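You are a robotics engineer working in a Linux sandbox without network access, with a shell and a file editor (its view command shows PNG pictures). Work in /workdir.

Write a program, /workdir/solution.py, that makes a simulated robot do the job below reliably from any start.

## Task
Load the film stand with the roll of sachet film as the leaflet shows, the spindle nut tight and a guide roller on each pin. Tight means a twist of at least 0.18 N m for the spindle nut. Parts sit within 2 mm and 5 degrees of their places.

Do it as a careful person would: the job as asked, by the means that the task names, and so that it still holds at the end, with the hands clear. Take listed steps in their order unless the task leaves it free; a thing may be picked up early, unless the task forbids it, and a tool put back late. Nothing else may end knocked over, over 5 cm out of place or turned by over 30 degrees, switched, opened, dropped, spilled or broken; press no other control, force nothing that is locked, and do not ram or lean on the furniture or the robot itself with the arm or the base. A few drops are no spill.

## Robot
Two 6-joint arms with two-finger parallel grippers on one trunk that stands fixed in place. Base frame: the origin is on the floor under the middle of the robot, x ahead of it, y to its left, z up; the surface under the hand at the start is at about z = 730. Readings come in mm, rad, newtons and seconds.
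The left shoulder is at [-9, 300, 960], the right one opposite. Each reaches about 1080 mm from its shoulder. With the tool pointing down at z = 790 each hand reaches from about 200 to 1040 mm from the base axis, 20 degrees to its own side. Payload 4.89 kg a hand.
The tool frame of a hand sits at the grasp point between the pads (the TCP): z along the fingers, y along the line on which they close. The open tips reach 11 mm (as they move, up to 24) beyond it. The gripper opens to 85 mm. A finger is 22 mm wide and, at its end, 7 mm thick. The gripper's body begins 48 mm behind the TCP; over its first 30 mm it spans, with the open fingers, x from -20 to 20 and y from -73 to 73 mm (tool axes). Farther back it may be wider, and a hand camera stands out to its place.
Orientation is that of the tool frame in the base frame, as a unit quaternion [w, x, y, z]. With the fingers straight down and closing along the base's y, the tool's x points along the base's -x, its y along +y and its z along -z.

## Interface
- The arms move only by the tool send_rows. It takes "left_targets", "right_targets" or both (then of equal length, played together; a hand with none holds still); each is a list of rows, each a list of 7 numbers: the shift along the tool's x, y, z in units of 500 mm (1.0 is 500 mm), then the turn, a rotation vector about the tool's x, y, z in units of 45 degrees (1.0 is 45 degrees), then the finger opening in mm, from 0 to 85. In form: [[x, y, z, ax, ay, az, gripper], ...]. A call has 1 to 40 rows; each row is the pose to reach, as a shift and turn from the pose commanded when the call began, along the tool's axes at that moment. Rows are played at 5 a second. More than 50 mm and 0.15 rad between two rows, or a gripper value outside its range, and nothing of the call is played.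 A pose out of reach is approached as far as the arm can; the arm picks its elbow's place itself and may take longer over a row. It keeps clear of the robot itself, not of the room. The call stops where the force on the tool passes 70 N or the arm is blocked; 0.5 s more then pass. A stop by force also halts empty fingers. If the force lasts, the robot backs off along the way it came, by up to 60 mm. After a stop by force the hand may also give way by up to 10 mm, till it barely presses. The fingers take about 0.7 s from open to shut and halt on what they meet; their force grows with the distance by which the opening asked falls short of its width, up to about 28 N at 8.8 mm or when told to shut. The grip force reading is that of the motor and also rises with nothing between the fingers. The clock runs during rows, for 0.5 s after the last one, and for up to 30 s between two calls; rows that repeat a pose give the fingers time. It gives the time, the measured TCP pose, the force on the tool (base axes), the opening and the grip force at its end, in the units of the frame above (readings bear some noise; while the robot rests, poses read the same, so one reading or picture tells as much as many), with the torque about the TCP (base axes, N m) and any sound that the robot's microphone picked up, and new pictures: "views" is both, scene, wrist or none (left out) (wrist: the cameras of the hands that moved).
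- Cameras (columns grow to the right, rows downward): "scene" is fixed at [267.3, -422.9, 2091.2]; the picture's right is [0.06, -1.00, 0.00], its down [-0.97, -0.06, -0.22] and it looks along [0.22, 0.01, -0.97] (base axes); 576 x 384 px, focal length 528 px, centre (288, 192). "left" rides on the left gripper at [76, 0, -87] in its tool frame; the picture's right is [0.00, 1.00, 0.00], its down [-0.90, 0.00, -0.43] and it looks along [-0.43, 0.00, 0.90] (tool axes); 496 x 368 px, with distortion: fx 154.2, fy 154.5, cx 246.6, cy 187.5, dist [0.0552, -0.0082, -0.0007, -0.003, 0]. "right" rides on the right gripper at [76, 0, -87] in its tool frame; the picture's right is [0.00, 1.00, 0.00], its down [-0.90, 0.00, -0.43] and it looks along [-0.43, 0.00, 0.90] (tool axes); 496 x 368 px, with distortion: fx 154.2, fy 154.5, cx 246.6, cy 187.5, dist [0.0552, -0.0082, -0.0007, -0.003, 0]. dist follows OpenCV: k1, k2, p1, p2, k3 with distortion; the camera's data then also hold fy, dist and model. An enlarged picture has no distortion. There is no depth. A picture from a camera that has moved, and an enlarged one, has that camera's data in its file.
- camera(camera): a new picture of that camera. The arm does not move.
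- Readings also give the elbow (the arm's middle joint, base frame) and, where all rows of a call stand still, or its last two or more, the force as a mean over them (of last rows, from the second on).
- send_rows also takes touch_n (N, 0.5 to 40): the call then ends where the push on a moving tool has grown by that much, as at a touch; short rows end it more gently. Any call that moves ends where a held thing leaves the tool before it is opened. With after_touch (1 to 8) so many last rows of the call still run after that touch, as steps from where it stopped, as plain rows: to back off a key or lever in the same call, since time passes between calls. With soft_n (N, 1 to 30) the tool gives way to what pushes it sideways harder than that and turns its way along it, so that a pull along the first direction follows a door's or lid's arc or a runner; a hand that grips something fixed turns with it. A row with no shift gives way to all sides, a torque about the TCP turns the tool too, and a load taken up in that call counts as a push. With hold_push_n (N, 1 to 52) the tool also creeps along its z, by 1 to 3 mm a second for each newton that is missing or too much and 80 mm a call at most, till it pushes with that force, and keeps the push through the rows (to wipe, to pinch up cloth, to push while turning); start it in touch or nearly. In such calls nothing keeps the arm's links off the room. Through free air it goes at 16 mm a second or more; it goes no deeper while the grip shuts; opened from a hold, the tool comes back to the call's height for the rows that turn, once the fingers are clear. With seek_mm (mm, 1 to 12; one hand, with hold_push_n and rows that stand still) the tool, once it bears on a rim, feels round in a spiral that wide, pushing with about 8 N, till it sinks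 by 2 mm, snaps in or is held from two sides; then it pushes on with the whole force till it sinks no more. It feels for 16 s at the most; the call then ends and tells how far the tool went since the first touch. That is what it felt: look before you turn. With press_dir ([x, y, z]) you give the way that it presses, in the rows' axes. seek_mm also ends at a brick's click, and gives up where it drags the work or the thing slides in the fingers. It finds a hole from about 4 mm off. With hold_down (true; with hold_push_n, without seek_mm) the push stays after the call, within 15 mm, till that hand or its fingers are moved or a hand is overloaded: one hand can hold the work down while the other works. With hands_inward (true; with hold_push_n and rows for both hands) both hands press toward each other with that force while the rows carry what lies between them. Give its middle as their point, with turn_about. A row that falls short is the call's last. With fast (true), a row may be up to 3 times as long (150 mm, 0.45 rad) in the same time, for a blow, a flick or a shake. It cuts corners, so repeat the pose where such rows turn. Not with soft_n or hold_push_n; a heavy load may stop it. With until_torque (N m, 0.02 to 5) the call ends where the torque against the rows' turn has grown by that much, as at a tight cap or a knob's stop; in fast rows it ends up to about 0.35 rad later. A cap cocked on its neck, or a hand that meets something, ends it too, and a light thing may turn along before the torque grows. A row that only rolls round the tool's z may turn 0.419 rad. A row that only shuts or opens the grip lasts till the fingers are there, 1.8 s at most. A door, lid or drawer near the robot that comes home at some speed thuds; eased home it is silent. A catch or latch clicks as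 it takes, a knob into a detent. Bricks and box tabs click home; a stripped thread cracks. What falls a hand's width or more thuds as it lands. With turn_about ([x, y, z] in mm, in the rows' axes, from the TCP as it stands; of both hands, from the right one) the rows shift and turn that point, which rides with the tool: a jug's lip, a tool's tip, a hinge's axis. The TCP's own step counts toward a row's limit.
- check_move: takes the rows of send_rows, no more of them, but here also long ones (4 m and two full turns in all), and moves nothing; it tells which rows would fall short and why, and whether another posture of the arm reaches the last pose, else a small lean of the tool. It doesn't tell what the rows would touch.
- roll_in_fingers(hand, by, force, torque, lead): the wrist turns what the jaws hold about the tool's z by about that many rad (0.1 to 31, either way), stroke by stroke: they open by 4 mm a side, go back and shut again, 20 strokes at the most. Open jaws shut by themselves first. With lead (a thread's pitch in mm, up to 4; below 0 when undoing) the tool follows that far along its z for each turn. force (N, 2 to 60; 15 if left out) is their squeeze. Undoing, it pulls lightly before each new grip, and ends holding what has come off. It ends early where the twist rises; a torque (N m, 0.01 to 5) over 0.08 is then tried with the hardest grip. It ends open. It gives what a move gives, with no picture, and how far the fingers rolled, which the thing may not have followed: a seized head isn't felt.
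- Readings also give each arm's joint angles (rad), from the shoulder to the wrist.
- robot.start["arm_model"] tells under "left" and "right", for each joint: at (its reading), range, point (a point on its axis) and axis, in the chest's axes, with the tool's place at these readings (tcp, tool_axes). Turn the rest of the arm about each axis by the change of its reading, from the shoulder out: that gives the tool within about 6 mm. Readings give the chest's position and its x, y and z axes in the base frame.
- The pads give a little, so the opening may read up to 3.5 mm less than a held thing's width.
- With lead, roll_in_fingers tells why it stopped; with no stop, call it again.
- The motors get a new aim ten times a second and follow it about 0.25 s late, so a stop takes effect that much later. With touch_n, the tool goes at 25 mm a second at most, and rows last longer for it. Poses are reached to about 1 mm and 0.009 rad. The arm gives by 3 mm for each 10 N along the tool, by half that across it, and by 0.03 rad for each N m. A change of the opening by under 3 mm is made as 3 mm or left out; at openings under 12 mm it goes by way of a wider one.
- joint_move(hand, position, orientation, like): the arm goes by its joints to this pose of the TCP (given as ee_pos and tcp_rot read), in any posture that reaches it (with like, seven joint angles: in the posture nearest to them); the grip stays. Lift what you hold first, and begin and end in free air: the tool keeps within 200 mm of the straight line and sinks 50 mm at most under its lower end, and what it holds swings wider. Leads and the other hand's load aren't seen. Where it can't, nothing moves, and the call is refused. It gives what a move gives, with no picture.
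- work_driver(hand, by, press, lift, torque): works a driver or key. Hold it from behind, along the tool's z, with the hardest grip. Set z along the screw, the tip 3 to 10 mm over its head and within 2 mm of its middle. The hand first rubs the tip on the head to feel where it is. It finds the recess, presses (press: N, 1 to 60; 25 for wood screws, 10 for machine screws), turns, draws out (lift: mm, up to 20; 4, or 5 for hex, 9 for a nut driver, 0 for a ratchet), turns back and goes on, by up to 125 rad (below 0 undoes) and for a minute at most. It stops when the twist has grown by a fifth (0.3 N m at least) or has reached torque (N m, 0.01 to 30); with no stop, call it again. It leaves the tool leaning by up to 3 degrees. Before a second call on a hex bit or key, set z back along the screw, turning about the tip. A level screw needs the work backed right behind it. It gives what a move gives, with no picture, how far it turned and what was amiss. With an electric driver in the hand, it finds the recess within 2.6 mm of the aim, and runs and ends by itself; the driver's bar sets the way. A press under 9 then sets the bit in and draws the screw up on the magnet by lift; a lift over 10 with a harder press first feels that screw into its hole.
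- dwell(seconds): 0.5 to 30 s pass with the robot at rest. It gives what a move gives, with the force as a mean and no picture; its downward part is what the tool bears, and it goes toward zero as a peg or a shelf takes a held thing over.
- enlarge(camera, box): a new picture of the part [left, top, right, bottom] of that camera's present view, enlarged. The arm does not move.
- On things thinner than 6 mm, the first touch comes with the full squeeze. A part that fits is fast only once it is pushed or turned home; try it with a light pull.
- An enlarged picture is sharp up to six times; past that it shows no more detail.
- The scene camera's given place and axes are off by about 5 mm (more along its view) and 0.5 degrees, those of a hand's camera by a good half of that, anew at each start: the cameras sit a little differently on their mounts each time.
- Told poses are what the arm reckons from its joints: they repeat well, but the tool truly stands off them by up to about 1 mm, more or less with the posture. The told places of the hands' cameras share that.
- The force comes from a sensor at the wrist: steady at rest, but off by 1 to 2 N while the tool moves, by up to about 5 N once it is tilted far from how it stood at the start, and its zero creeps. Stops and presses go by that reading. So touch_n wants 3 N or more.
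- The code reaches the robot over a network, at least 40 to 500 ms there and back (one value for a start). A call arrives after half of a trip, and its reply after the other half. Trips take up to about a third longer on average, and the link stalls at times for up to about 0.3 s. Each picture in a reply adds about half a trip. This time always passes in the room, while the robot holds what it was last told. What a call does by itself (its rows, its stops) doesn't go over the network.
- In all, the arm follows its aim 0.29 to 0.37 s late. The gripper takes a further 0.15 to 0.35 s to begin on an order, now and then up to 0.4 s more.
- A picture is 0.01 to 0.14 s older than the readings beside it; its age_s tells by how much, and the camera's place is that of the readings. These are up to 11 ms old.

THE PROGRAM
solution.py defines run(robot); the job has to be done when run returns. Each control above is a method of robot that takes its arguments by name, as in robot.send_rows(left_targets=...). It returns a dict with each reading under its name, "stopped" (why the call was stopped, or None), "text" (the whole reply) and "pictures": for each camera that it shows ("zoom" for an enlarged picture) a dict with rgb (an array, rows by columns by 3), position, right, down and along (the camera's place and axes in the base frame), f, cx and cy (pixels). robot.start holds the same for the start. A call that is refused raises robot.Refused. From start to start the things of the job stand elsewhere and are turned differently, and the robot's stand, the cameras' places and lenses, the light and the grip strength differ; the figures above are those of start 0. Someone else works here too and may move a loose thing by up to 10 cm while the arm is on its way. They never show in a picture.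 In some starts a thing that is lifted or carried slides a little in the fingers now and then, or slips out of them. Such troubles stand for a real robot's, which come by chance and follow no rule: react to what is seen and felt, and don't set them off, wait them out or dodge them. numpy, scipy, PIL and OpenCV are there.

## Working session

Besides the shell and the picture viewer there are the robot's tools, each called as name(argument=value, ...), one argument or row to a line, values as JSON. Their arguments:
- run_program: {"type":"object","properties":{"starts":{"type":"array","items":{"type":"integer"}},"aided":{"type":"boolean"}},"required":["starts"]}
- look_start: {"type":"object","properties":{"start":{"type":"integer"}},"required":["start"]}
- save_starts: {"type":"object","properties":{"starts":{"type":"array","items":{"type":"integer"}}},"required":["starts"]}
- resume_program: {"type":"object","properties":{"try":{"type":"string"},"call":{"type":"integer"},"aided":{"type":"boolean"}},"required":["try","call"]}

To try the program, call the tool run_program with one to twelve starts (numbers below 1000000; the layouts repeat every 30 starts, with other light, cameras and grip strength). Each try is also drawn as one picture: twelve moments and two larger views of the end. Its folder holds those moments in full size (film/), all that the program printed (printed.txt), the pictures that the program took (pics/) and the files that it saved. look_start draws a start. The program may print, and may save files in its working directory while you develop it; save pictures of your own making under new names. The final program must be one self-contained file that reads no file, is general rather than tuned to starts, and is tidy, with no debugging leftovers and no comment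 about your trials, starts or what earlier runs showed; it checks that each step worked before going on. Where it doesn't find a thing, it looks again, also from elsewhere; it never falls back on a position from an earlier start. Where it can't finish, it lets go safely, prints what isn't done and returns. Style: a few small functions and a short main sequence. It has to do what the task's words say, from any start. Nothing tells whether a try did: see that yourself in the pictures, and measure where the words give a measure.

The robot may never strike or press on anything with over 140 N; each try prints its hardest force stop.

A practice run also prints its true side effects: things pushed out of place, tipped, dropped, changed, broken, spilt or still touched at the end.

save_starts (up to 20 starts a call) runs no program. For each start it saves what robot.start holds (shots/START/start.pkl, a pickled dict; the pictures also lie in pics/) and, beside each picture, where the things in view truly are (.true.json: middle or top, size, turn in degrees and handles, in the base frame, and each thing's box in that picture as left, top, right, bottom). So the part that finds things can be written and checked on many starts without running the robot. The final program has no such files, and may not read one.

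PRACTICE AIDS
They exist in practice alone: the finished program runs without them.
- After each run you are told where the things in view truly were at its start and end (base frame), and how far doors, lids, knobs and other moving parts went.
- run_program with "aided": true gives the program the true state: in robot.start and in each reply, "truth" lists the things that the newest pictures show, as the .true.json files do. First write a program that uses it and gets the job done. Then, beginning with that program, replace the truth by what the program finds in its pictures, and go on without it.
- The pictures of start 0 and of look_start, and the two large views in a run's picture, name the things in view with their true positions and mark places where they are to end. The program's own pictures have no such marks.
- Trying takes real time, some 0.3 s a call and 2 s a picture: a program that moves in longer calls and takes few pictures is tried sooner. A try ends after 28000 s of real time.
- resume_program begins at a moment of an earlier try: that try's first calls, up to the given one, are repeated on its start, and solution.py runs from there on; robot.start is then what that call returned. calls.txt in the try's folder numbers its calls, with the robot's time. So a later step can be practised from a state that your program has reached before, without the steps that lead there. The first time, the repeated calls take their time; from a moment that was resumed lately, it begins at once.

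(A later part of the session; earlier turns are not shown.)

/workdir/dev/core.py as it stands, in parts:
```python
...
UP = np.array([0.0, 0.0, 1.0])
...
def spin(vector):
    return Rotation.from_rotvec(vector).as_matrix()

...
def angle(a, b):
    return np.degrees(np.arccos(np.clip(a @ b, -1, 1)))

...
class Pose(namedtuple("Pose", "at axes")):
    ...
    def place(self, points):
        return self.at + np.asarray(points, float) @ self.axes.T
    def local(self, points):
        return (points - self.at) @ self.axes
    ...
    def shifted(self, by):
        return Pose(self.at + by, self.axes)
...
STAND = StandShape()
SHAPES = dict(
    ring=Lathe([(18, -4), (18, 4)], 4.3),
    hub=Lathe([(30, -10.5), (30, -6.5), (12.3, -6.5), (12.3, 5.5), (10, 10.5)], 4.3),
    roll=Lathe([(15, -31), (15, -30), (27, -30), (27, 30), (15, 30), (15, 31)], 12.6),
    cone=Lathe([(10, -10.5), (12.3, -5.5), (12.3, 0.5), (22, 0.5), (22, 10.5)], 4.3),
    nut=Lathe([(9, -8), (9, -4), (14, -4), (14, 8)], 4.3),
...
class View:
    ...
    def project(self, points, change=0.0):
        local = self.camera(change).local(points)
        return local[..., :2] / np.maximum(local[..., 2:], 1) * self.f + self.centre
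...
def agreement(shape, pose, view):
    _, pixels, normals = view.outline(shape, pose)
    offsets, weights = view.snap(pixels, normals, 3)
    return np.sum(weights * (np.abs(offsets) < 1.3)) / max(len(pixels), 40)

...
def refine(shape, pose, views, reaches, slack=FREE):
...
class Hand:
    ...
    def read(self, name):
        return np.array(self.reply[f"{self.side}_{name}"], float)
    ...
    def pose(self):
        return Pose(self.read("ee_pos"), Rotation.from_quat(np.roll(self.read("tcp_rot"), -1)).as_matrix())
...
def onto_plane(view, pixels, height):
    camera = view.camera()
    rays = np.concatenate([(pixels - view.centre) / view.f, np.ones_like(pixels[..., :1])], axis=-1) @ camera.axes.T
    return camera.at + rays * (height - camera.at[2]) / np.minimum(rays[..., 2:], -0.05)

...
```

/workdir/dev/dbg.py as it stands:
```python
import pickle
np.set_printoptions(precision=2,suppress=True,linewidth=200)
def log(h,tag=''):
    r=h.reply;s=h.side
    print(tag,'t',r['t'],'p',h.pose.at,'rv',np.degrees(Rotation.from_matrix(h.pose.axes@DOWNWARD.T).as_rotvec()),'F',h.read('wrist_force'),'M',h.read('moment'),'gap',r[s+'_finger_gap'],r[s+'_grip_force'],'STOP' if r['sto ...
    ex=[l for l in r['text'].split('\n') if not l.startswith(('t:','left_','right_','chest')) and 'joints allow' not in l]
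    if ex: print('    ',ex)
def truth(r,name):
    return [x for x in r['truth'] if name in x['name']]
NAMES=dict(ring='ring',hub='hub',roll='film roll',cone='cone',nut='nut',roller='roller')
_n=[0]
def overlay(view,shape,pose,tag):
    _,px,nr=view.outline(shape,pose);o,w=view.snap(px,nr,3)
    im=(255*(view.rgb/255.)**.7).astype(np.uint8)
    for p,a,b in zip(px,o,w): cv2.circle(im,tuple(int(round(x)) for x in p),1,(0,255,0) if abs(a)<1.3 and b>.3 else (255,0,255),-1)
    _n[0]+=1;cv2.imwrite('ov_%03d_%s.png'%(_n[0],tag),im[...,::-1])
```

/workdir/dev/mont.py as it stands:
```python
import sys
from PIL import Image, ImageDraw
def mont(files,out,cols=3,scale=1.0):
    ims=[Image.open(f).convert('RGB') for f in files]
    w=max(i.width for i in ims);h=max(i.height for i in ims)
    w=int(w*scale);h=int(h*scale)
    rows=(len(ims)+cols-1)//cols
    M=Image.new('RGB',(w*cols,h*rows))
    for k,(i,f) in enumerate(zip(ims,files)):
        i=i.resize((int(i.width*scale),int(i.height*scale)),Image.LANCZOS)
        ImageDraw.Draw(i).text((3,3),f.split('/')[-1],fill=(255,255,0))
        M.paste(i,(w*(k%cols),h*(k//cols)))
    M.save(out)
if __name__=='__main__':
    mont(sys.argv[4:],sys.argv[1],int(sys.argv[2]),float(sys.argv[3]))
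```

View /workdir/dev/m.png

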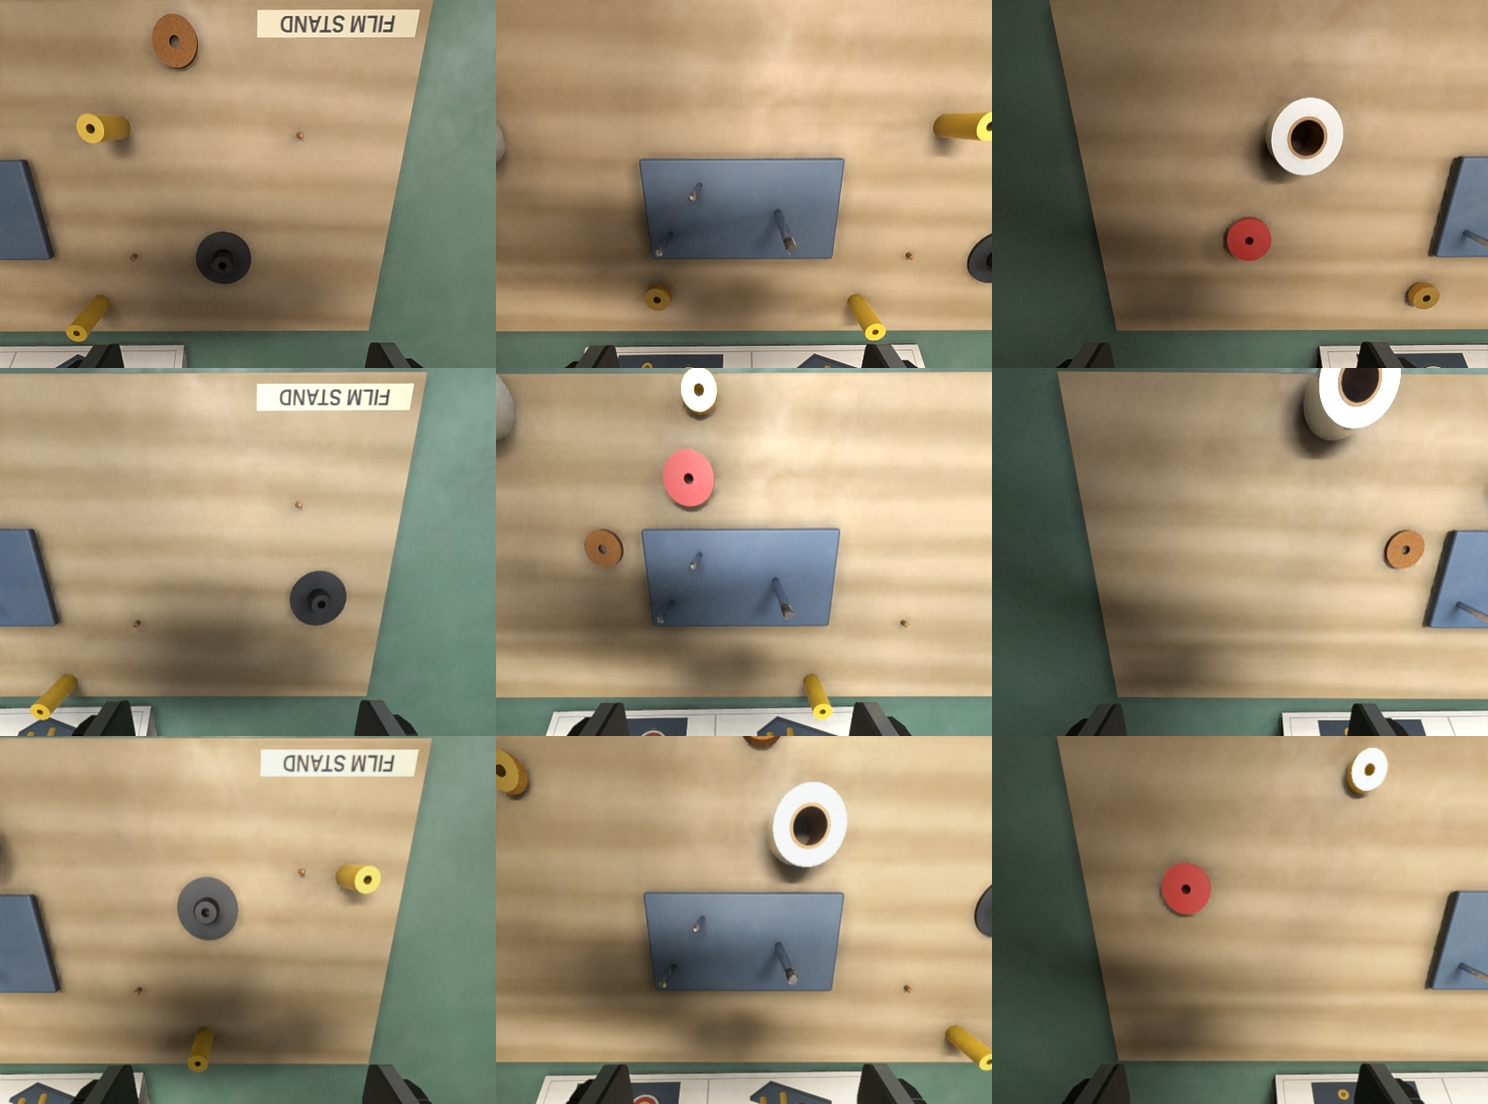

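View /workdir/dev/m2.png

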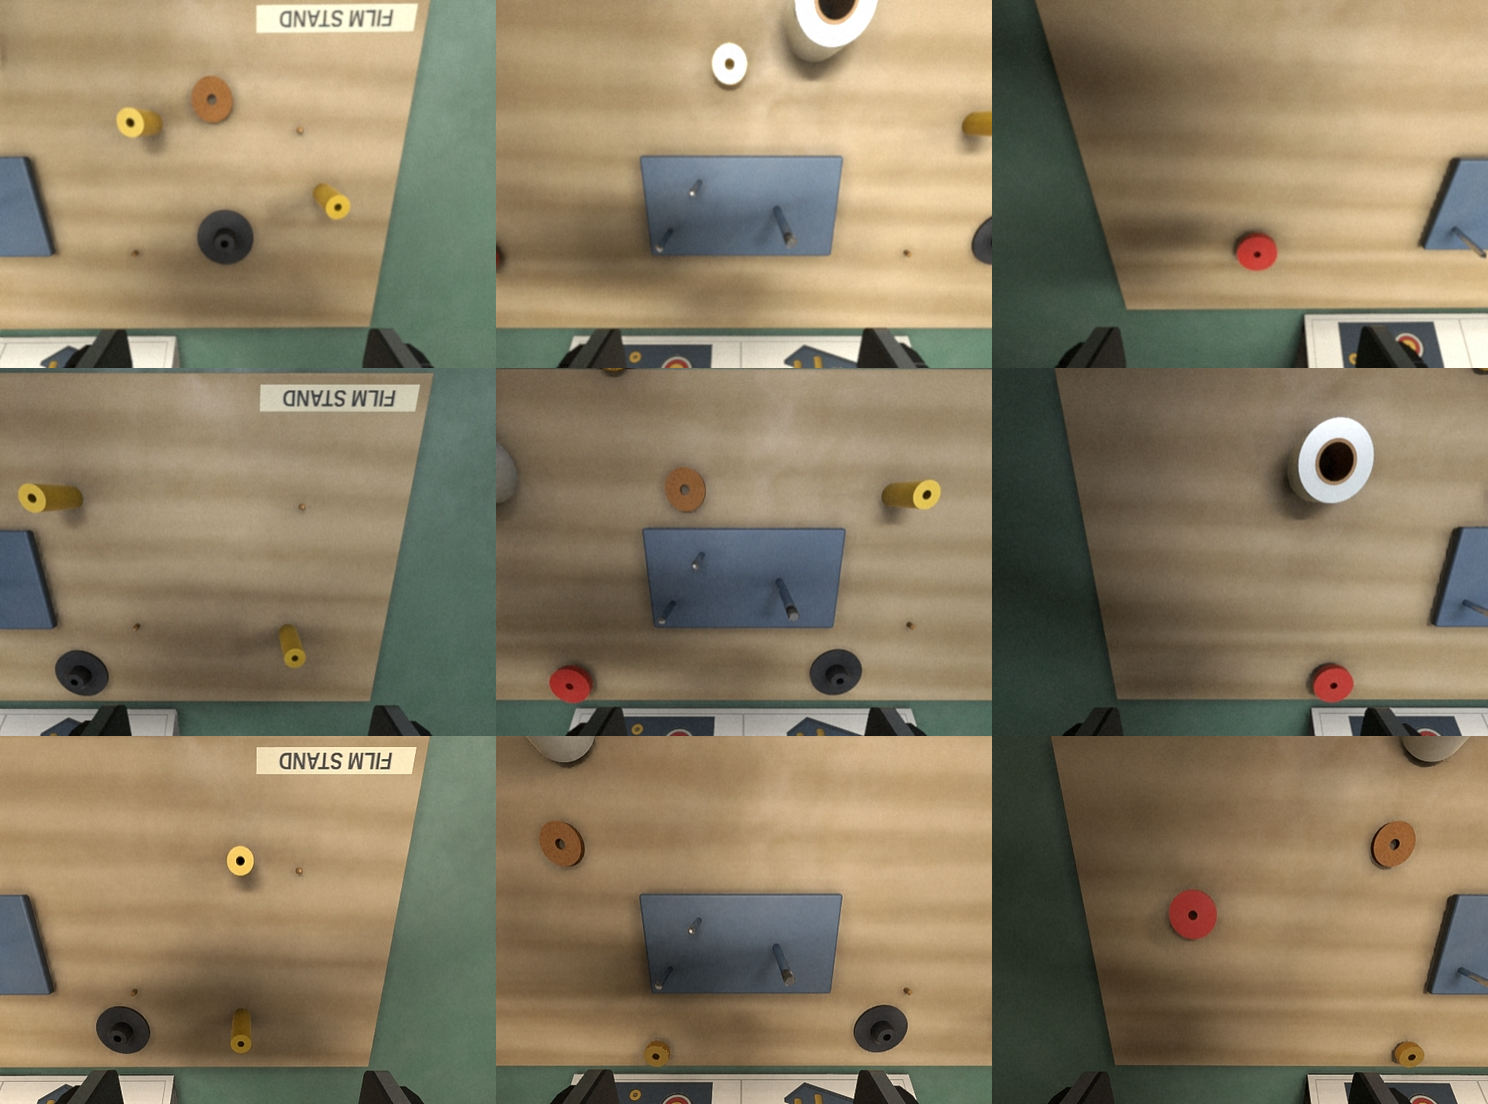

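```bash
cd /workdir; cat > dev/t7.py <<'E'
exec(open('dev/core.py').read());exec(open('dev/dbg.py').read())
import os,time
os.chdir('dev')
for s in (30,33,38,41,52,55):
    D=pickle.load(open(f'../runs/014_start{s}/e8.pkl','rb'))
    T=[t for t in D['shots'][1][2] if 'stand base' in t['name']][0]['centre']
    views=[View(p) for p in D['cal']];stand=Pose(*D['guess'])
    print(s,'guess',stand.at-[T[0],T[1]+35,754],np.degrees(Rotation.from_matrix(stand.axes).as_rotvec()[2]).round(2),'z',round(D['z'],2),'old',D['fix'][:3],np.degrees(D['fix'][3:]))
    stand=stand.shifted((D['z']-856)*UP)
    slack=np.array([3,3,0,0,0,.02,3,3,3,.005,.005,.005])
    for rep in range(3):
        t=time.time()
        stand=refine(STAND,stand,views[::2],[16,12,9,6] if rep==0 else [6],slack)
        for v in views: v.fix=views[0].fix
        stand=refine(STAND,stand,views,[8,6,4,3,2,2],slack)
        print('   ',stand.at-[T[0],T[1]+35,754],views[0].fix[:3],np.degrees(views[0].fix[3:]),np.array([agreement(STAND,stand,v) for v in views]),round(time.time()-t,2))
    if s==52:
        for v in views: overlay(v,STAND,stand,'cal')
E
python3 dev/t7.py; python3 dev/mont.py dev/m.png 4 0.8 dev/ov_00*_cal.png
```

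```text
30 guess [-0.24 -1.7   0.  ] 0.04 z 855.5 old [ 0.85 -5.38  8.39] [-0.57 -0.06  0.32]
    [-0.08 -0.27 -0.5 ] [ 0.85 -5.38  8.39] [-0.57 -0.06  0.32] [0.65 0.65 0.77 0.8  0.72 0.48 0.75 0.68] 0.24
    [-0.07 -0.27 -0.5 ] [ 0.86 -5.37  8.38] [-0.57 -0.06  0.32] [0.65 0.65 0.78 0.78 0.71 0.47 0.73 0.67] 0.19
    [-0.08 -0.27 -0.5 ] [ 0.83 -5.36  8.42] [-0.56 -0.05  0.31] [0.67 0.67 0.78 0.76 0.74 0.51 0.74 0.69] 0.18
33 guess [ 1.33 -0.45  0.  ] 0.42 z 855.3 old [ 0.91 -2.66 -0.75] [-0.25 -0.09  0.12]
    [ 0.19 -0.32 -0.7 ] [ 0.91 -2.66 -0.75] [-0.25 -0.09  0.12] [0.66 0.68 0.7  0.81 0.69 0.68 0.68 0.75] 0.22
    [ 0.18 -0.32 -0.7 ] [ 0.88 -2.69 -0.8 ] [-0.26 -0.08  0.11] [0.66 0.65 0.72 0.8  0.7  0.65 0.68 0.78] 0.17
    [ 0.19 -0.32 -0.7 ] [ 0.92 -2.67 -0.76] [-0.25 -0.09  0.12] [0.65 0.68 0.71 0.82 0.73 0.68 0.68 0.76] 0.16
38 guess [-2.02  2.    0.  ] -0.04 z 855.4 old [-1.44 -0.5   1.04] [-0.45  0.02 -0.25]
    [ 0.36  0.09 -0.6 ] [-1.44 -0.5   1.04] [-0.45  0.02 -0.25] [0.7  0.73 0.65 0.67 0.7  0.49 0.66 0.61] 0.2
    [ 0.35  0.1  -0.6 ] [-1.45 -0.48  1.05] [-0.44  0.03 -0.25] [0.69 0.71 0.65 0.67 0.7  0.45 0.69 0.6 ] 0.21
    [ 0.35  0.1  -0.6 ] [-1.44 -0.51  1.06] [-0.45  0.02 -0.25] [0.68 0.73 0.65 0.66 0.69 0.44 0.68 0.59] 0.16
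41 guess [-3.29 -0.22  0.  ] -0.02 z 854.9 old [-0.14 -0.    5.61] [-0.29 -0.03  0.33]
    [-0.1   0.15 -1.1 ] [-0.14 -0.    5.61] [-0.29 -0.03  0.33] [0.58 0.49 0.69 0.66 0.73 0.54 0.68 0.31] 0.21
    [-0.1   0.14 -1.1 ] [-0.13  0.02  5.59] [-0.28 -0.04  0.33] [0.57 0.51 0.68 0.66 0.71 0.53 0.68 0.31] 0.15
    [-0.1   0.14 -1.1 ] [-0.13  0.04  5.59] [-0.28 -0.04  0.32] [0.55 0.51 0.69 0.64 0.72 0.55 0.69 0.31] 0.15
52 guess [1.21 1.91 0.  ] 0.03 z 855.6 old [-1.34 -2.64  6.36] [ 0.15  0.03 -0.47]
    [-0.18  0.23 -0.4 ] [-1.34 -2.64  6.36] [ 0.15  0.03 -0.47] [0.77 0.51 0.8  0.84 0.8  0.78 0.74 0.73] 0.21
    [-0.18  0.22 -0.4 ] [-1.34 -2.6   6.37] [ 0.16  0.02 -0.46] [0.77 0.5  0.82 0.78 0.8  0.82 0.73 0.71] 0.16
    [-0.18  0.22 -0.4 ] [-1.37 -2.62  6.38] [ 0.16  0.03 -0.47] [0.76 0.49 0.82 0.79 0.81 0.82 0.75 0.72] 0.16
55 guess [ 0.05 -2.6   0.  ] 0.08 z 855.8 old [ 2.41 -0.93  6.27] [-0.02 -0.11  0.05]
    [ 0.58 -0.5  -0.2 ] [ 2.41 -0.93  6.27] [-0.02 -0.11  0.05] [0.71 0.66 0.8  0.72 0.75 0.65 0.81 0.72] 0.2
    [ 0.58 -0.5  -0.2 ] [ 2.4  -0.94  6.3 ] [-0.02 -0.11  0.06] [0.73 0.66 0.79 0.74 0.76 0.64 0.81 0.71] 0.16
    [ 0.58 -0.51 -0.2 ] [ 2.41 -0.93  6.27] [-0.02 -0.12  0.06] [0.71 0.68 0.8  0.72 0.75 0.64 0.8  0.68] 0.16
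```

View /workdir/dev/m.png

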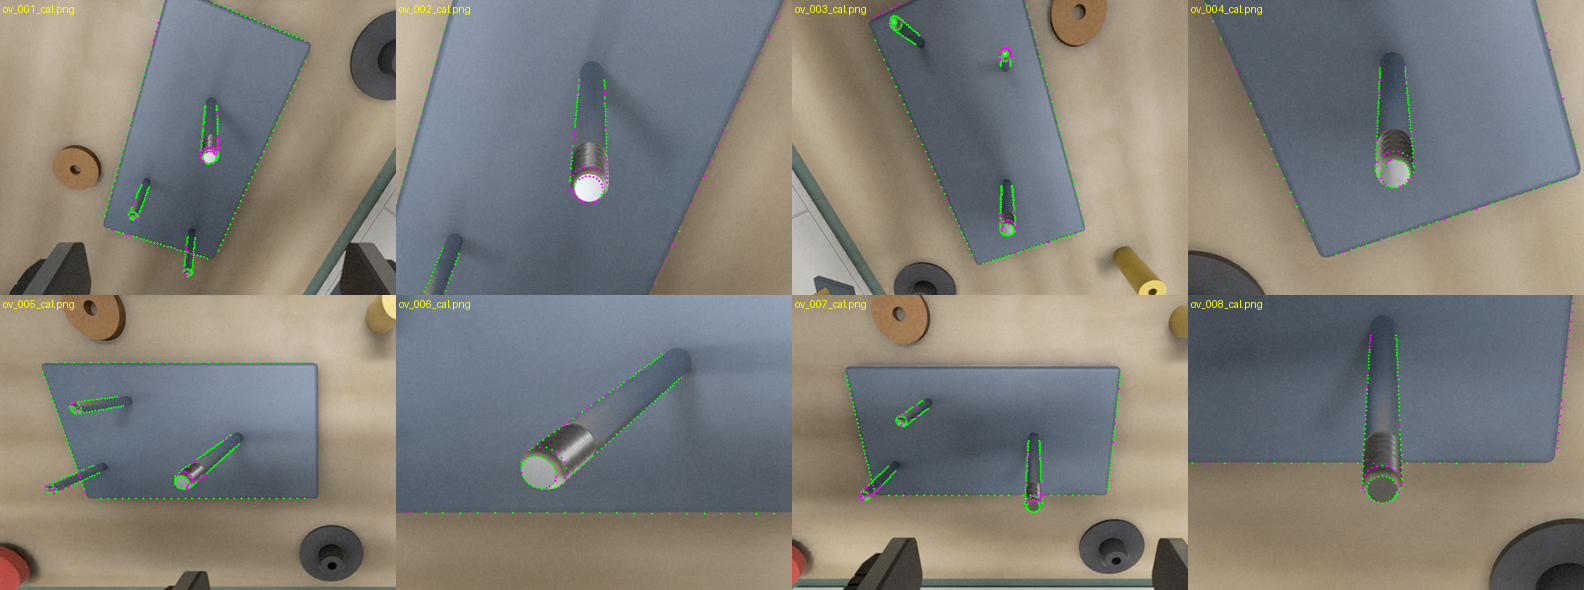

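```bash
cd /workdir; rm -f dev/ov_*; cat > dev/t8.py <<'E'
exec(open('dev/core.py').read());exec(open('dev/dbg.py').read())
import matplotlib;matplotlib.use('Agg');import matplotlib.pyplot as plt
pts={k:[] for k in list(SHAPES)+['wood','table','plate']}
def sil(view,shape,pose):
    m=np.zeros(view.rgb.shape[:2],np.uint8)
    a=np.linspace(0,2*np.pi,24,endpoint=False)
    rings=[view.project(pose.place(np.c_[r*np.cos(a),r*np.sin(a),z+0*a])) for r,z in shape.profile]
    for p,q in zip(rings,rings[1:]): cv2.fillConvexPoly(m,cv2.convexHull(np.vstack([p,q]).round().astype(np.int32)),1)
    return m
for s in (30,33,38,41,52,55):
    D=pickle.load(open(f'runs/014_start{s}/e8.pkl','rb'));stand=Pose(*D['stand'])
    for tag,p,T in D['shots']:
        if tag=='zoom': continue
        v=View(p,D['fix']);L=np.log(cv2.GaussianBlur(v.rgb.astype(np.float32),(0,0),.8)+5)
        px=np.stack(np.meshgrid(np.arange(v.size[0]),np.arange(v.size[1])),-1).astype(float)
        W=stand.local(onto_plane(v,px,740))
        board=(abs(W[...,0]+10)<150)&(abs(W[...,1]+35)<440)
        ref=np.median(L[board],0);N=L-ref
        al=np.zeros_like(board)
        for t in T:
            k=t['name'].split()[-1]
            if k in SHAPES:
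                m=sil(v,SHAPES[k],Pose(np.array(t['centre'],float),np.eye(3)))
                al|=cv2.dilate(m,np.ones((15,15)))>0
                if not t['tilt']:
                    q=N[cv2.erode(m,np.ones((5,5)))>0]
                    if len(q): pts[k].append(q[np.random.randint(len(q),size=150)])
        plate=(abs(W[...,0])<75)&(abs(W[...,1]+35)<115)
        label=(W[...,0]<-110)&(W[...,1]>250)
        q=N[board&~al&~plate&~label];pts['wood'].append(q[np.random.randint(len(q),size=500)])
        q=N[~((abs(W[...,0]+10)<175)&(abs(W[...,1]+35)<465))&~al&(px[...,1]<300)&(W[...,0]<165)]
        if len(q): pts['table'].append(q[np.random.randint(len(q),size=200)])
        q=N[(abs(W[...,0])<45)&(abs(W[...,1]+35)<85)]
        if len(q): pts['plate'].append(q[np.random.randint(len(q),size=100)])
    print(s,ref[0]-ref[1],ref[1]-ref[2])
f,ax=plt.subplots(1,3,figsize=(18,7))
C=dict(ring='brown',hub='k',roll='c',cone='r',nut='m',roller='y',wood='gray',table='g',plate='b')
for k,q in pts.items():
    q=np.vstack(q)
    ax[0].plot(q[:,0]-q[:,1],q[:,1]-q[:,2],'.',ms=2,color=C[k],label=k)
    ax[1].plot(q[:,0]-q[:,1],q.mean(1),'.',ms=2,color=C[k])
    ax[2].plot(q[:,1]-q[:,2],q.mean(1),'.',ms=2,color=C[k])
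ax[0].legend(markerscale=8)
for a in ax:a.grid()
plt.tight_layout();plt.savefig('dev/m.png',dpi=85)
E
python3 dev/t8.py
```

```text
Traceback (most recent call last):
  File "/workdir/dev/t8.py", line 2, in <module>
    import matplotlib;matplotlib.use('Agg');import matplotlib.pyplot as plt
    ^^^^^^^^^^^^^^^^^
ModuleNotFoundError: No module named 'matplotlib'
```

View /workdir/dev/m.png

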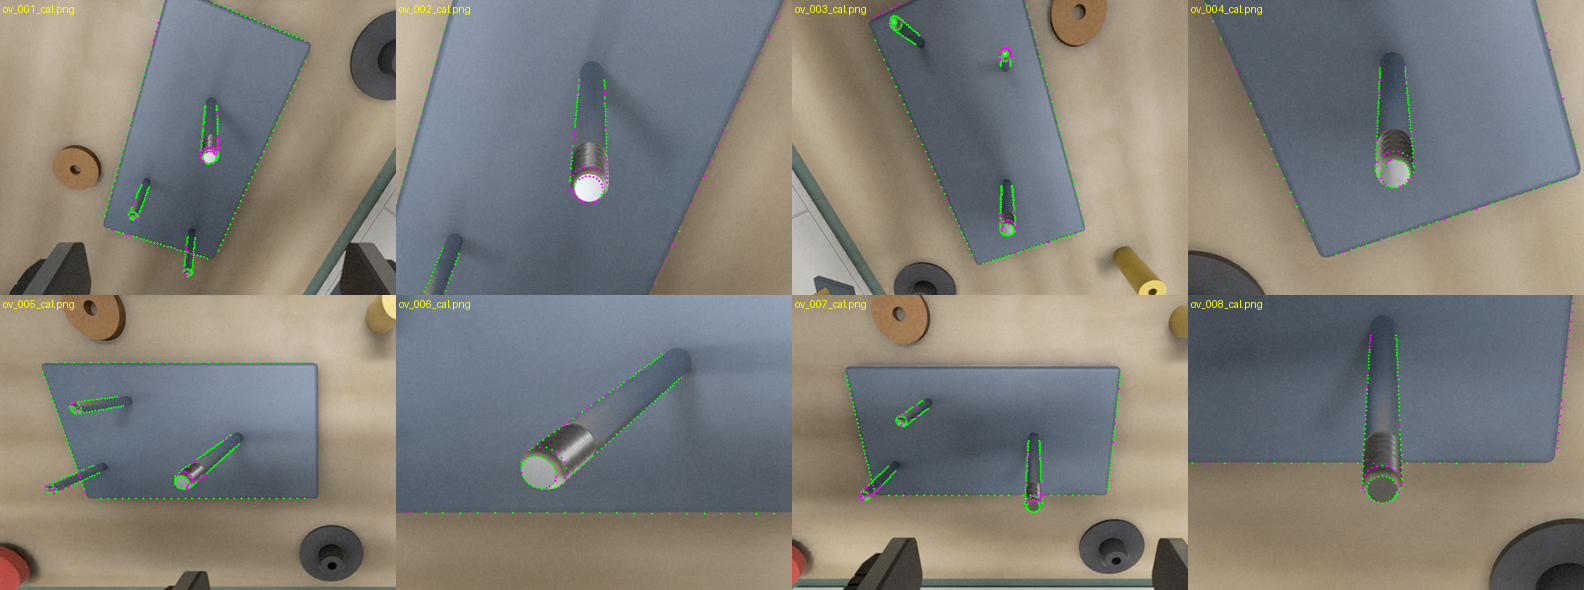

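```bash
cd /workdir; python3 - <<'E'
s=open('dev/t8.py').read()
s=s.replace("import matplotlib;matplotlib.use('Agg');import matplotlib.pyplot as plt\n","")
s=s[:s.index("f,ax=plt")]+'''
C=dict(ring=(30,90,170),hub=(0,0,0),roll=(220,200,0),cone=(0,0,255),nut=(255,0,255),roller=(0,210,230),wood=(140,140,140),table=(0,160,0),plate=(255,0,0))
ims=[]
for fx,fy,xr,yr in [(lambda q:q[:,0]-q[:,1],lambda q:q[:,1]-q[:,2],(-1,1.8),(-1,2.2)),(lambda q:q[:,0]-q[:,1],lambda q:q.mean(1),(-1,1.8),(-2.4,.8)),(lambda q:q[:,1]-q[:,2],lambda q:q.mean(1),(-1,2.2),(-2.4,.8))]:
    im=np.full((640,560,3),255,np.uint8)
    X=lambda x:((x-xr[0])/(xr[1]-xr[0])*560);Y=lambda y:(640-(y-yr[0])/(yr[1]-yr[0])*640)
    for g in np.arange(-2.4,2.3,.2):
        c=(120,)*3 if abs(g)<.01 else (225,)*3
        cv2.line(im,(int(X(g)),0),(int(X(g)),640),c);cv2.line(im,(0,int(Y(g))),(560,int(Y(g))),c)
        cv2.putText(im,'%.1f'%g,(int(X(g)),635),0,.3,(0,0,0));cv2.putText(im,'%.1f'%g,(0,int(Y(g))),0,.3,(0,0,0))
    for k in ['wood','table','plate']+list(SHAPES):
        q=np.vstack(pts[k])
        for x,y in zip(X(fx(q)),Y(fy(q))): cv2.circle(im,(int(x),int(y)),1,C[k],-1)
    ims.append(im)
cv2.imwrite('dev/m.png',np.hstack(ims))
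'''
open('dev/t8.py','w').write(s)
E
python3 dev/t8.py
```

```text
30 0.16516781 0.26487064
33 0.14299297 0.17193031
38 0.14446115 0.27354288
41 0.14238262 0.18005276
52 0.09323406 0.16528034
55 0.18615246 0.28478765
```

View /workdir/dev/m.png

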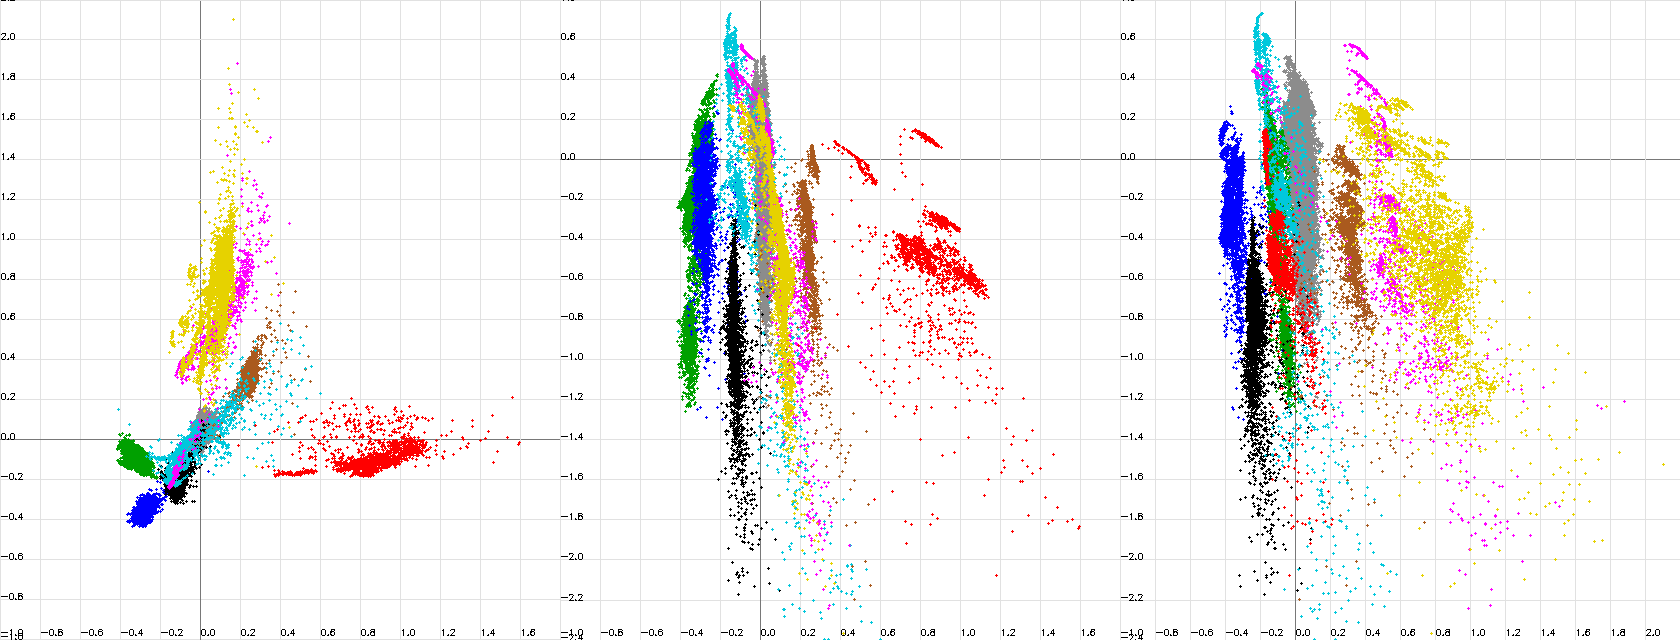

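```bash
cd /workdir; cat > dev/det.py <<'E'

def floor(stand, points):
    """Height of the table, board or plate under each point."""
    x, y, _ = np.moveaxis(stand.local(points), -1, 0)
    board, plate = (abs(x + 10) < 160) & (abs(y + 35) < 450), (abs(x) < 50) & (abs(y + 35) < 95)
    return stand.at[2] - 24 + 10 * board + 14 * plate

def resting(shape, pose, stand):
    rims = pose.place(shape.rims)
    return pose.shifted((floor(stand, rims) - rims[:, 2]).max() * UP)

def silhouette(shape, pose, view):
    mask = np.zeros(view.rgb.shape[:2], np.uint8)
    a = np.linspace(0, 2 * np.pi, 20, endpoint=False)
    r, z = shape.profile.T[..., None]
    rims = view.project(pose.place(np.stack([r * np.cos(a), r * np.sin(a), z + 0 * a], axis=-1)))
    for pair in zip(rims, rims[1:]):
        cv2.fillConvexPoly(mask, cv2.convexHull((4 * np.vstack(pair)).clip(-1e4, 1e4).astype(np.int32)), 1, shift=2)
    return mask

def tints(view, stand):
    light = np.log(cv2.GaussianBlur(view.rgb.astype(np.float32), (0, 0), 0.8) + 5)
    pixels = np.stack(np.meshgrid(*map(np.arange, view.size)), axis=-1).astype(float)
    ground = onto_plane(view, pixels, stand.at[2] - 14)
    board = abs(floor(stand, ground) - stand.at[2] + 14) < 1
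    light -= np.median(light[board], axis=0)
    red, yellow, bright = light[..., 0] - light[..., 1], light[..., 1] - light[..., 2], light.mean(axis=2)
    cork = (red > 0.13) & (yellow > 0.12) & (yellow < 2.2 * red)
    brass = (yellow > 0.25) & (yellow > 1.8 * red)
    grey = (red > -0.23) & (red < -0.06) & (yellow < 0.05)
    white = grey & (yellow < -0.1) & (bright > -0.2)
    masks = dict(ring=cork, hub=grey & (yellow < -0.13) & (bright < -0.15), roll=grey & (bright > -0.9),
                 cone=(red > 0.25) & (yellow < 0.2 * red), nut=brass | white & (bright > 0.1), roller=brass)
    return masks, stand.local(ground)

ATTITUDES = [spin(np.radians(tilt) * np.array([np.cos(a), np.sin(a), 0]))
             for tilt, count in ((0, 1), (20, 8), (42, 12), (65, 12), (90, 24), (155, 6), (180, 1))
             for a in np.arange(count) * 2 * np.pi / count]

def middle(mask):
    m = cv2.moments(mask, True)
    return np.array([m["m10"], m["m01"]]) / max(m["m00"], 1)

def guesses(shape, blob, view, stand):
    found = []
    for axes in ATTITUDES:
        if shape.even and axes[2, 2] < -0.1:
            continue
        aim = goal = middle(blob)
        pose = Pose(stand.at, axes)
        for _ in range(3):
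            for _ in range(2):
                pose = resting(shape, Pose(onto_plane(view, aim, pose.at[2]), axes), stand)
            mask = silhouette(shape, pose, view)
            aim = aim + goal - middle(mask)
        found.append((np.count_nonzero(mask & blob) / np.count_nonzero(mask | blob) + 0.06 * (axes[2, 2] > 0.99), pose))
    return sorted(found, key=lambda item: -item[0])

def spot_parts(view, stand, kinds):
    masks, ground = tints(view, stand)
    near = (ground[..., 0] < 190) & (ground[..., 0] > -400) & (abs(ground[..., 1] + 35) < 620)
    found = []
    for kind in kinds:
        shape = SHAPES[kind]
        mask = cv2.morphologyEx((masks[kind] & near).astype(np.uint8), cv2.MORPH_OPEN, np.ones((3, 3), np.uint8))
        mask = cv2.morphologyEx(mask, cv2.MORPH_CLOSE, np.ones((5, 5), np.uint8))
        for contour in cv2.findContours(mask, cv2.RETR_EXTERNAL, cv2.CHAIN_APPROX_NONE)[0]:
            blob = cv2.drawContours(np.zeros_like(mask), [contour], 0, 1, -1)
            place = Pose(onto_plane(view, middle(blob), stand.at[2]), np.eye(3))
            if 0.25 < blob.sum() / max(silhouette(shape, place, view).sum(), 1) < 4:
                found.append((kind, guesses(shape, blob, view, stand)))
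    return found
for k,s in SHAPES.items(): s.even=k in ('ring','roll','roller')
E
cat > dev/t9.py <<'E'
exec(open('dev/core.py').read());exec(open('dev/dbg.py').read());exec(open('dev/det.py').read())
import time
for s in (30,33,38,41,52,55):
    D=pickle.load(open(f'runs/014_start{s}/e8.pkl','rb'));stand=Pose(*D['stand'])
    for i,(tag,p,T) in enumerate(D['shots']):
        if tag=='zoom': continue
        v=View(p,D['fix']);t0=time.time()
        F=spot_parts(v,stand,SHAPES);out=[]
        P=[(t['name'].split()[-1],np.array(t['centre']),t['tilt']) for t in T if t['name'].split()[-1] in SHAPES]
        hit=set()
        for kind,G in F:
            sc,pose=G[0]
            j=min(range(len(P)),key=lambda j:np.linalg.norm(P[j][1]-pose.at));d=np.linalg.norm(P[j][1]-pose.at)
            if P[j][0]==kind and d<30: hit.add(j);out.append('%s %.2f d%.0f t%.0f/%d'%(kind,sc,d,angle(pose.axis,UP),P[j][2]))
            elif sc>.45: out.append('!%s(%s) %.2f t%.0f'%(kind,P[j][0] if d<40 else '-',sc,angle(pose.axis,UP)))
        for j,q in enumerate(P):
            u=v.project(q[1])
            if j not in hit and (u>10).all() and (u<v.size-10).all(): out.append('MISS '+q[0])
        print(s,i,'%.1fs'%(time.time()-t0),' | '.join(out))
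E
python3 dev/t9.py
```

```text
30 0 1.6s ring 1.01 d1 t0/0 | hub 0.92 d1 t0/0 | !nut(roller) 0.49 t0 | !nut(roller) 0.68 t0 | roller 1.02 d2 t0/0 | roller 1.00 d1 t0/0
30 1 1.2s hub 0.83 d20 t155/0 | !nut(-) 0.61 t65 | !nut(roller) 0.51 t0 | nut 1.00 d1 t0/0 | !nut(roller) 0.63 t0 | roller 1.02 d2 t0/0 | !roller(nut) 0.80 t42 | roller 1.00 d1 t0/0
30 2 1.2s !ring(roll) 0.71 t65 | roll 0.99 d2 t0/0 | cone 1.03 d1 t0/0 | !nut(-) 0.45 t42 | nut 1.01 d1 t0/0 | !roller(nut) 0.80 t42
30 3 0.7s ring 1.01 d1 t0/0 | !nut(roller) 0.67 t0 | roller 1.02 d1 t0/0
30 5 0.8s !hub(-) 0.46 t42 | hub 1.01 d0 t0/0 | !roll(hub) 0.83 t0 | !nut(roller) 0.57 t0 | roller 1.03 d2 t0/0
33 0 0.8s hub 0.95 d1 t0/0 | roller 0.99 d1 t0/0
33 1 1.0s ring 0.98 d2 t0/0 | !roll(nut) 0.50 t0 | cone 1.04 d2 t0/0 | !nut(-) 0.53 t42 | nut 0.96 d1 t0/0 | roller 0.98 d2 t0/0
33 2 1.0s ring 0.98 d2 t0/0 | roll 0.56 d5 t0/0
33 3 0.7s ring 0.94 d1 t0/0 | roll 0.94 d2 t0/0 | cone 1.03 d1 t0/0 | nut 1.01 d1 t0/0 | !roller(nut) 0.83 t42
33 5 1.0s cone 1.02 d1 t0/0 | nut 1.02 d2 t0/0 | !roller(nut) 0.84 t42 | roller 0.95 d2 t90/90
33 7 0.8s ring 0.99 d2 t0/0 | !hub(roll) 0.74 t90 | roll 0.82 d6 t0/0 | cone 1.04 d2 t0/0 | nut 1.02 d2 t0/0 | !roller(nut) 0.86 t0
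38 0 1.3s hub 0.99 d1 t0/0 | !roll(hub) 0.81 t0 | !nut(roller) 0.58 t0 | !nut(roller) 0.75 t0 | roller 1.01 d2 t0/0 | roller 0.96 d1 t0/0
38 1 1.1s roll 0.99 d1 t0/0 | !nut(-) 0.55 t42 | !nut(roller) 0.50 t0 | nut 1.03 d2 t0/0 | roller 1.01 d3 t0/0 | !roller(nut) 0.84 t42
38 2 0.9s !hub(-) 0.55 t65 | cone 1.03 d2 t0/0 | nut 0.98 d1 t0/0
38 3 1.1s !ring(roll) 0.61 t90 | ring 0.98 d2 t0/24 | roll 0.97 d5 t0/0 | nut 0.82 d10 t90/0 | !roller(nut) 0.71 t42
38 5 1.1s hub 1.01 d1 t0/0 | !roll(hub) 0.84 t0 | !nut(roller) 0.69 t0 | !nut(roller) 0.66 t0 | roller 1.01 d1 t0/0 | roller 0.98 d1 t0/0
38 7 1.1s hub 0.98 d2 t0/0 | !roll(hub) 0.70 t20 | !nut(roller) 0.88 t90 | !nut(roller) 0.89 t65 | roller 0.88 d16 t42/0 | roller 1.01 d1 t0/0
41 0 1.6s ring 1.01 d2 t0/0 | hub 0.92 d1 t0/0 | !roll(-) 0.50 t42 | !nut(-) 0.52 t0 | !nut(roller) 0.74 t0 | !nut(roller) 0.77 t0 | roller 0.99 d2 t0/0 | roller 0.97 d1 t0/0
41 1 1.9s !hub(-) 0.50 t90 | hub 0.79 d20 t155/0 | roll 0.57 d6 t0/0 | !nut(roller) 0.89 t90 | nut 1.02 d1 t0/0 | roller 0.84 d10 t42/0
41 2 0.6s cone 1.02 d3 t0/0
41 3 1.1s ring 0.91 d3 t0/0 | hub 0.91 d17 t155/0 | roll 0.97 d2 t0/0 | !nut(roller) 0.55 t0 | nut 1.00 d1 t0/0 | roller 0.98 d2 t0/0 | !roller(nut) 0.72 t20
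41 5 0.8s hub 0.97 d1 t0/0 | !nut(roller) 0.66 t0 | !nut(roller) 0.85 t0 | roller 1.01 d2 t0/0 | roller 0.90 d2 t0/0
41 7 0.5s !ring(roll) 0.61 t90 | roll 0.94 d3 t0/0 | nut 0.96 d2 t0/0 | !roller(nut) 0.86 t0
52 0 1.4s hub 0.89 d3 t0/0 | !nut(roller) 0.63 t0 | !nut(roller) 0.59 t0 | roller 1.03 d2 t0/0 | roller 0.99 d2 t0/0
52 1 1.3s ring 0.98 d1 t0/0 | hub 0.92 d2 t0/0 | cone 1.03 d3 t0/0 | !nut(-) 0.57 t65 | !nut(-) 0.47 t90 | !nut(roller) 0.64 t0 | roller 0.97 d1 t0/0
52 2 0.9s !ring(roll) 0.64 t90 | !roll(-) 0.47 t0 | roll 0.98 d10 t20/0 | cone 1.03 d2 t0/0 | !nut(-) 0.55 t0
52 3 0.5s ring 0.99 d1 t0/0 | roll 1.03 d2 t0/0 | nut 1.00 d2 t0/42 | !roller(nut) 0.89 t0
52 5 0.6s hub 1.01 d0 t0/0 | !roll(hub) 0.84 t0 | !roll(-) 0.85 t0
52 7 0.5s ring 1.00 d1 t0/0 | roll 1.01 d1 t0/0 | nut 0.95 d1 t42/42 | !roller(nut) 0.82 t20
55 0 1.4s hub 0.91 d2 t0/0 | !roll(-) 0.47 t0 | !nut(-) 0.46 t0 | !nut(roller) 0.59 t0 | !nut(roller) 0.73 t90 | roller 1.04 d3 t0/0 | roller 0.94 d2 t0/0
55 1 1.3s ring 1.02 d1 t0/0 | hub 0.92 d2 t0/0 | !nut(-) 0.67 t65 | nut 1.00 d2 t0/0 | !roller(nut) 0.81 t42
55 2 1.0s ring 0.98 d1 t0/0 | cone 1.04 d2 t0/0 | !nut(-) 0.55 t0 | nut 1.01 d2 t0/0 | !roller(nut) 0.80 t42
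55 3 0.5s ring 1.01 d2 t0/0 | roll 1.01 d7 t0/18 | cone 1.01 d2 t0/0
55 5 1.4s hub 1.01 d1 t0/0 | !hub(-) 0.59 t90 | !roll(hub) 0.84 t0 | !nut(-) 0.64 t90 | !nut(roller) 0.64 t0 | roller 1.01 d1 t0/0
55 7 0.6s ring 1.01 d2 t0/0 | roll 1.01 d7 t0/18 | cone 1.02 d2 t0/0
```

```bash
cd /workdir; tail -n 30 dev/e6.py; echo -----; cat dev/e7.py; for r in 010 011 012 013; do echo == $r; cut -c1-330 runs/${r}_start0/printed.txt | tail -n 14; done; python3 -c "
import pickle
for s in (30,33,38,41,52,55): print(pickle.load(open(f'runs/014_start{s}/e8.pkl','rb'))['force'])"
```

```text
def run(robot):
    left,hand=Hand(robot,'left'),Hand(robot,'right')
    hand.grip(10);log(hand,'grip')
    for k in range(14):
        hand.send([[0,0,0,0,0,0.03/(np.pi/4),10]]*3);
        print(k,'yaw %.1f'%np.degrees(Rotation.from_matrix(hand.pose.axes@DOWNWARD.T).as_rotvec())[2],hand.read('moment'),truth(robot.camera(camera='right'),'nut')[0]['yaw'],[l for l in hand.reply['text'].split('\n') if 'sound' in l or 'heard' in l or 'crack' in l])
    hand.grip(50)
    hand.move(hand.pose.shifted(80*UP))
    hand.move(Pose(np.array([450,-420,1000.]),facing(90,40)))
    out=[]
    for yaw,gap in [(0,85),(90,85),(90,54),(90,30)]:
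        left.opening=gap
        left.move(Pose(np.array([450,-60,900.]),facing(yaw)),rest=4)
        v=hand.look(np.array([450,-60,1020.]),170)
        out.append((left.pose.at,left.pose.axes,v.told.at,v.told.axes,v.f,v.centre,v.rgb))
    pickle.dump(out,open('e6.pkl','wb'))
-----
def run(robot):
    left,hand=Hand(robot,'left'),Hand(robot,'right')
    left.move(Pose(np.array([400,350,1100.]),facing()))
    out=[]
    for p in [(560,-400,950),(560,-400,1130),(480,-400,1230)]:
        hand.move(Pose(np.array(p,float),facing(0,60)));log(hand)
        v=View(robot.enlarge(camera='right',box=[0,0,496,368])['pictures']['zoom'])
        out.append((v.told.at,v.told.axes,v.f,v.centre))
    pickle.dump(out,open('e7.pkl','wb'))
== 010
Traceback (most recent call last):
  File "solution.py", line 244, in run
    left,hand=Hand(robot,'left'),Hand(robot,'right')
              ~~~~^^^^^^^^^^^^^^
  File "solution.py", line 197, in __init__
    self.lens = robot.start["pictures"][side]
                ~~~~~~~~~~~~~~~~~~~~~~~^^^^^^
KeyError: 'left'
== 011
     ['fingers rolled: 12.497', 'strokes: 6']
{'stopped': None, 't': 289.5, 'fingers rolled': 12.497, 'strokes': 6}
[{'name': 'spindle nut', 'centre': [635.0, -375.0, 848.0], 'size': [28.0, 28.0, 16.0], 'yaw': -49.0, 'tilt': 0, 'foot_top_z': [840.0, 856.0]}]
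roll t 344.0 p [ 636.  -376.2  868.8] rv [-0.11  1.26 12.06] F [-0.5 -0.2 -0.3] M [ 0.03 -0.07  0.01] gap 41.6 0.1 
     ['fingers rolled: 12.497', 'strokes: 6']
{'stopped': None, 't': 344.0, 'fingers rolled': 12.497, 'strokes': 6}
[{'name': 'spindle nut', 'centre': [635.0, -375.0, 846.0], 'size': [28.0, 28.0, 16.0], 'yaw': -46.0, 'tilt': 0, 'foot_top_z': [838.0, 854.0]}]
roll t 357.9 p [ 636.1 -376.4  868.8] rv [ -0.23   1.26 -13.67] F [ 0.  -0.6  0.4] M [ 0.09 -0.01 -0.01] gap 42.0 0.0 STOP
     ['fingers rolled: 0.14', 'strokes: 2', 'stopped: the twist at the wrist rose to the torque asked for']
{'stopped': 'the twist at the wrist rose to the torque asked for', 't': 357.9, 'fingers rolled': 0.14, 'strokes': 2}
[{'name': 'spindle nut', 'centre': [635.0, -375.0, 846.0], 'size': [28.0, 28.0, 16.0], 'yaw': -70.0, 'tilt': 0, 'foot_top_z': [838.0, 854.0]}]
{'stopped': None, 'text': 'right hand would fall short: row 2 (row 2: joint 3 at its end (1 is at the shoulder); short by 7.0 mm and 0.0 rad; no clear posture reaches the last pose from here; it does with the tool turned by [0.0, -0.524, 0.0] rad about the base axes)', 'right hand would fall short': 'row 2 (row 2: joint 3 at its
{'stopped': None, 'text': 'every row is in reach', 'every row is in reach': '', 'truth': [{'name': 'flanged hub', 'centre': [635.0, -375.0, 772.0], 'size': [60.0, 60.0, 21.0], 'yaw': -101.0, 'tilt': 0, 'foot_top_z': [762.0, 783.0]}, {'name': 'film roll', 'centre': [636.0, -375.0, 797.0], 'size': [54.0, 54.0, 62.0], 'yaw': 175.0,
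{'stopped': None, 'text': 'right hand would fall short: row 2 (row 2: joint 3 at its end (1 is at the shoulder); short by 138.0 mm and 0.07 rad; no clear posture reaches the last pose from here)', 'right hand would fall short': 'row 2 (row 2: joint 3 at its end (1 is at the shoulder); short by 138.0 mm and 0.07 rad; no clear pos
== 012
0 yaw -15.1 [-0.01 -0.03  0.26] -70.0 []
1 yaw -16.8 [ 0.01 -0.01  0.28] -70.0 []
2 yaw -18.5 [ 0.21 -0.12  0.17] -71.0 []
3 yaw -20.3 [-0.1   0.01  0.19] -71.0 []
4 yaw -22.0 [ 0.17 -0.06  0.17] -71.0 []
5 yaw -23.9 [ 0.   -0.03  0.23] -72.0 []
6 yaw -25.3 [ 0.19 -0.11  0.14] -72.0 []
7 yaw -27.1 [ 0.18 -0.17  0.14] -72.0 []
8 yaw -29.0 [-0.01 -0.05  0.15] -72.0 []
9 yaw -30.9 [ 0.07 -0.07  0.09] -72.0 []
10 yaw -32.3 [-0.05  0.    0.11] -72.0 []
11 yaw -34.4 [ 0.05 -0.05  0.05] -72.0 []
12 yaw -36.0 [ 0.19 -0.03  0.04] -72.0 []
13 yaw -37.8 [0.07 0.   0.09] -72.0 []
== 013
 t 6.2 p [ 560.  -399.7  949.9] rv [  0.   -59.9    0.12] F [-1.8  3.2  0. ] M [-0.17 -0.05 -0.31] gap 85.3 0.1 
 t 8.5 p [ 558.9 -400.7 1130.6] rv [  0.   -59.9    0.12] F [-1.2  3.2 -0.6] M [-0.17 -0.08 -0.34] gap 85.3 0.1 
 t 10.4 p [ 480.2 -399.5 1229.4] rv [  0.   -60.26   0.12] F [-1.3  3.1 -0.9] M [-0.14 -0.14 -0.33] gap 85.3 0.0 
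20.1
33.0
27.6
29.6
25.7
21.8
```

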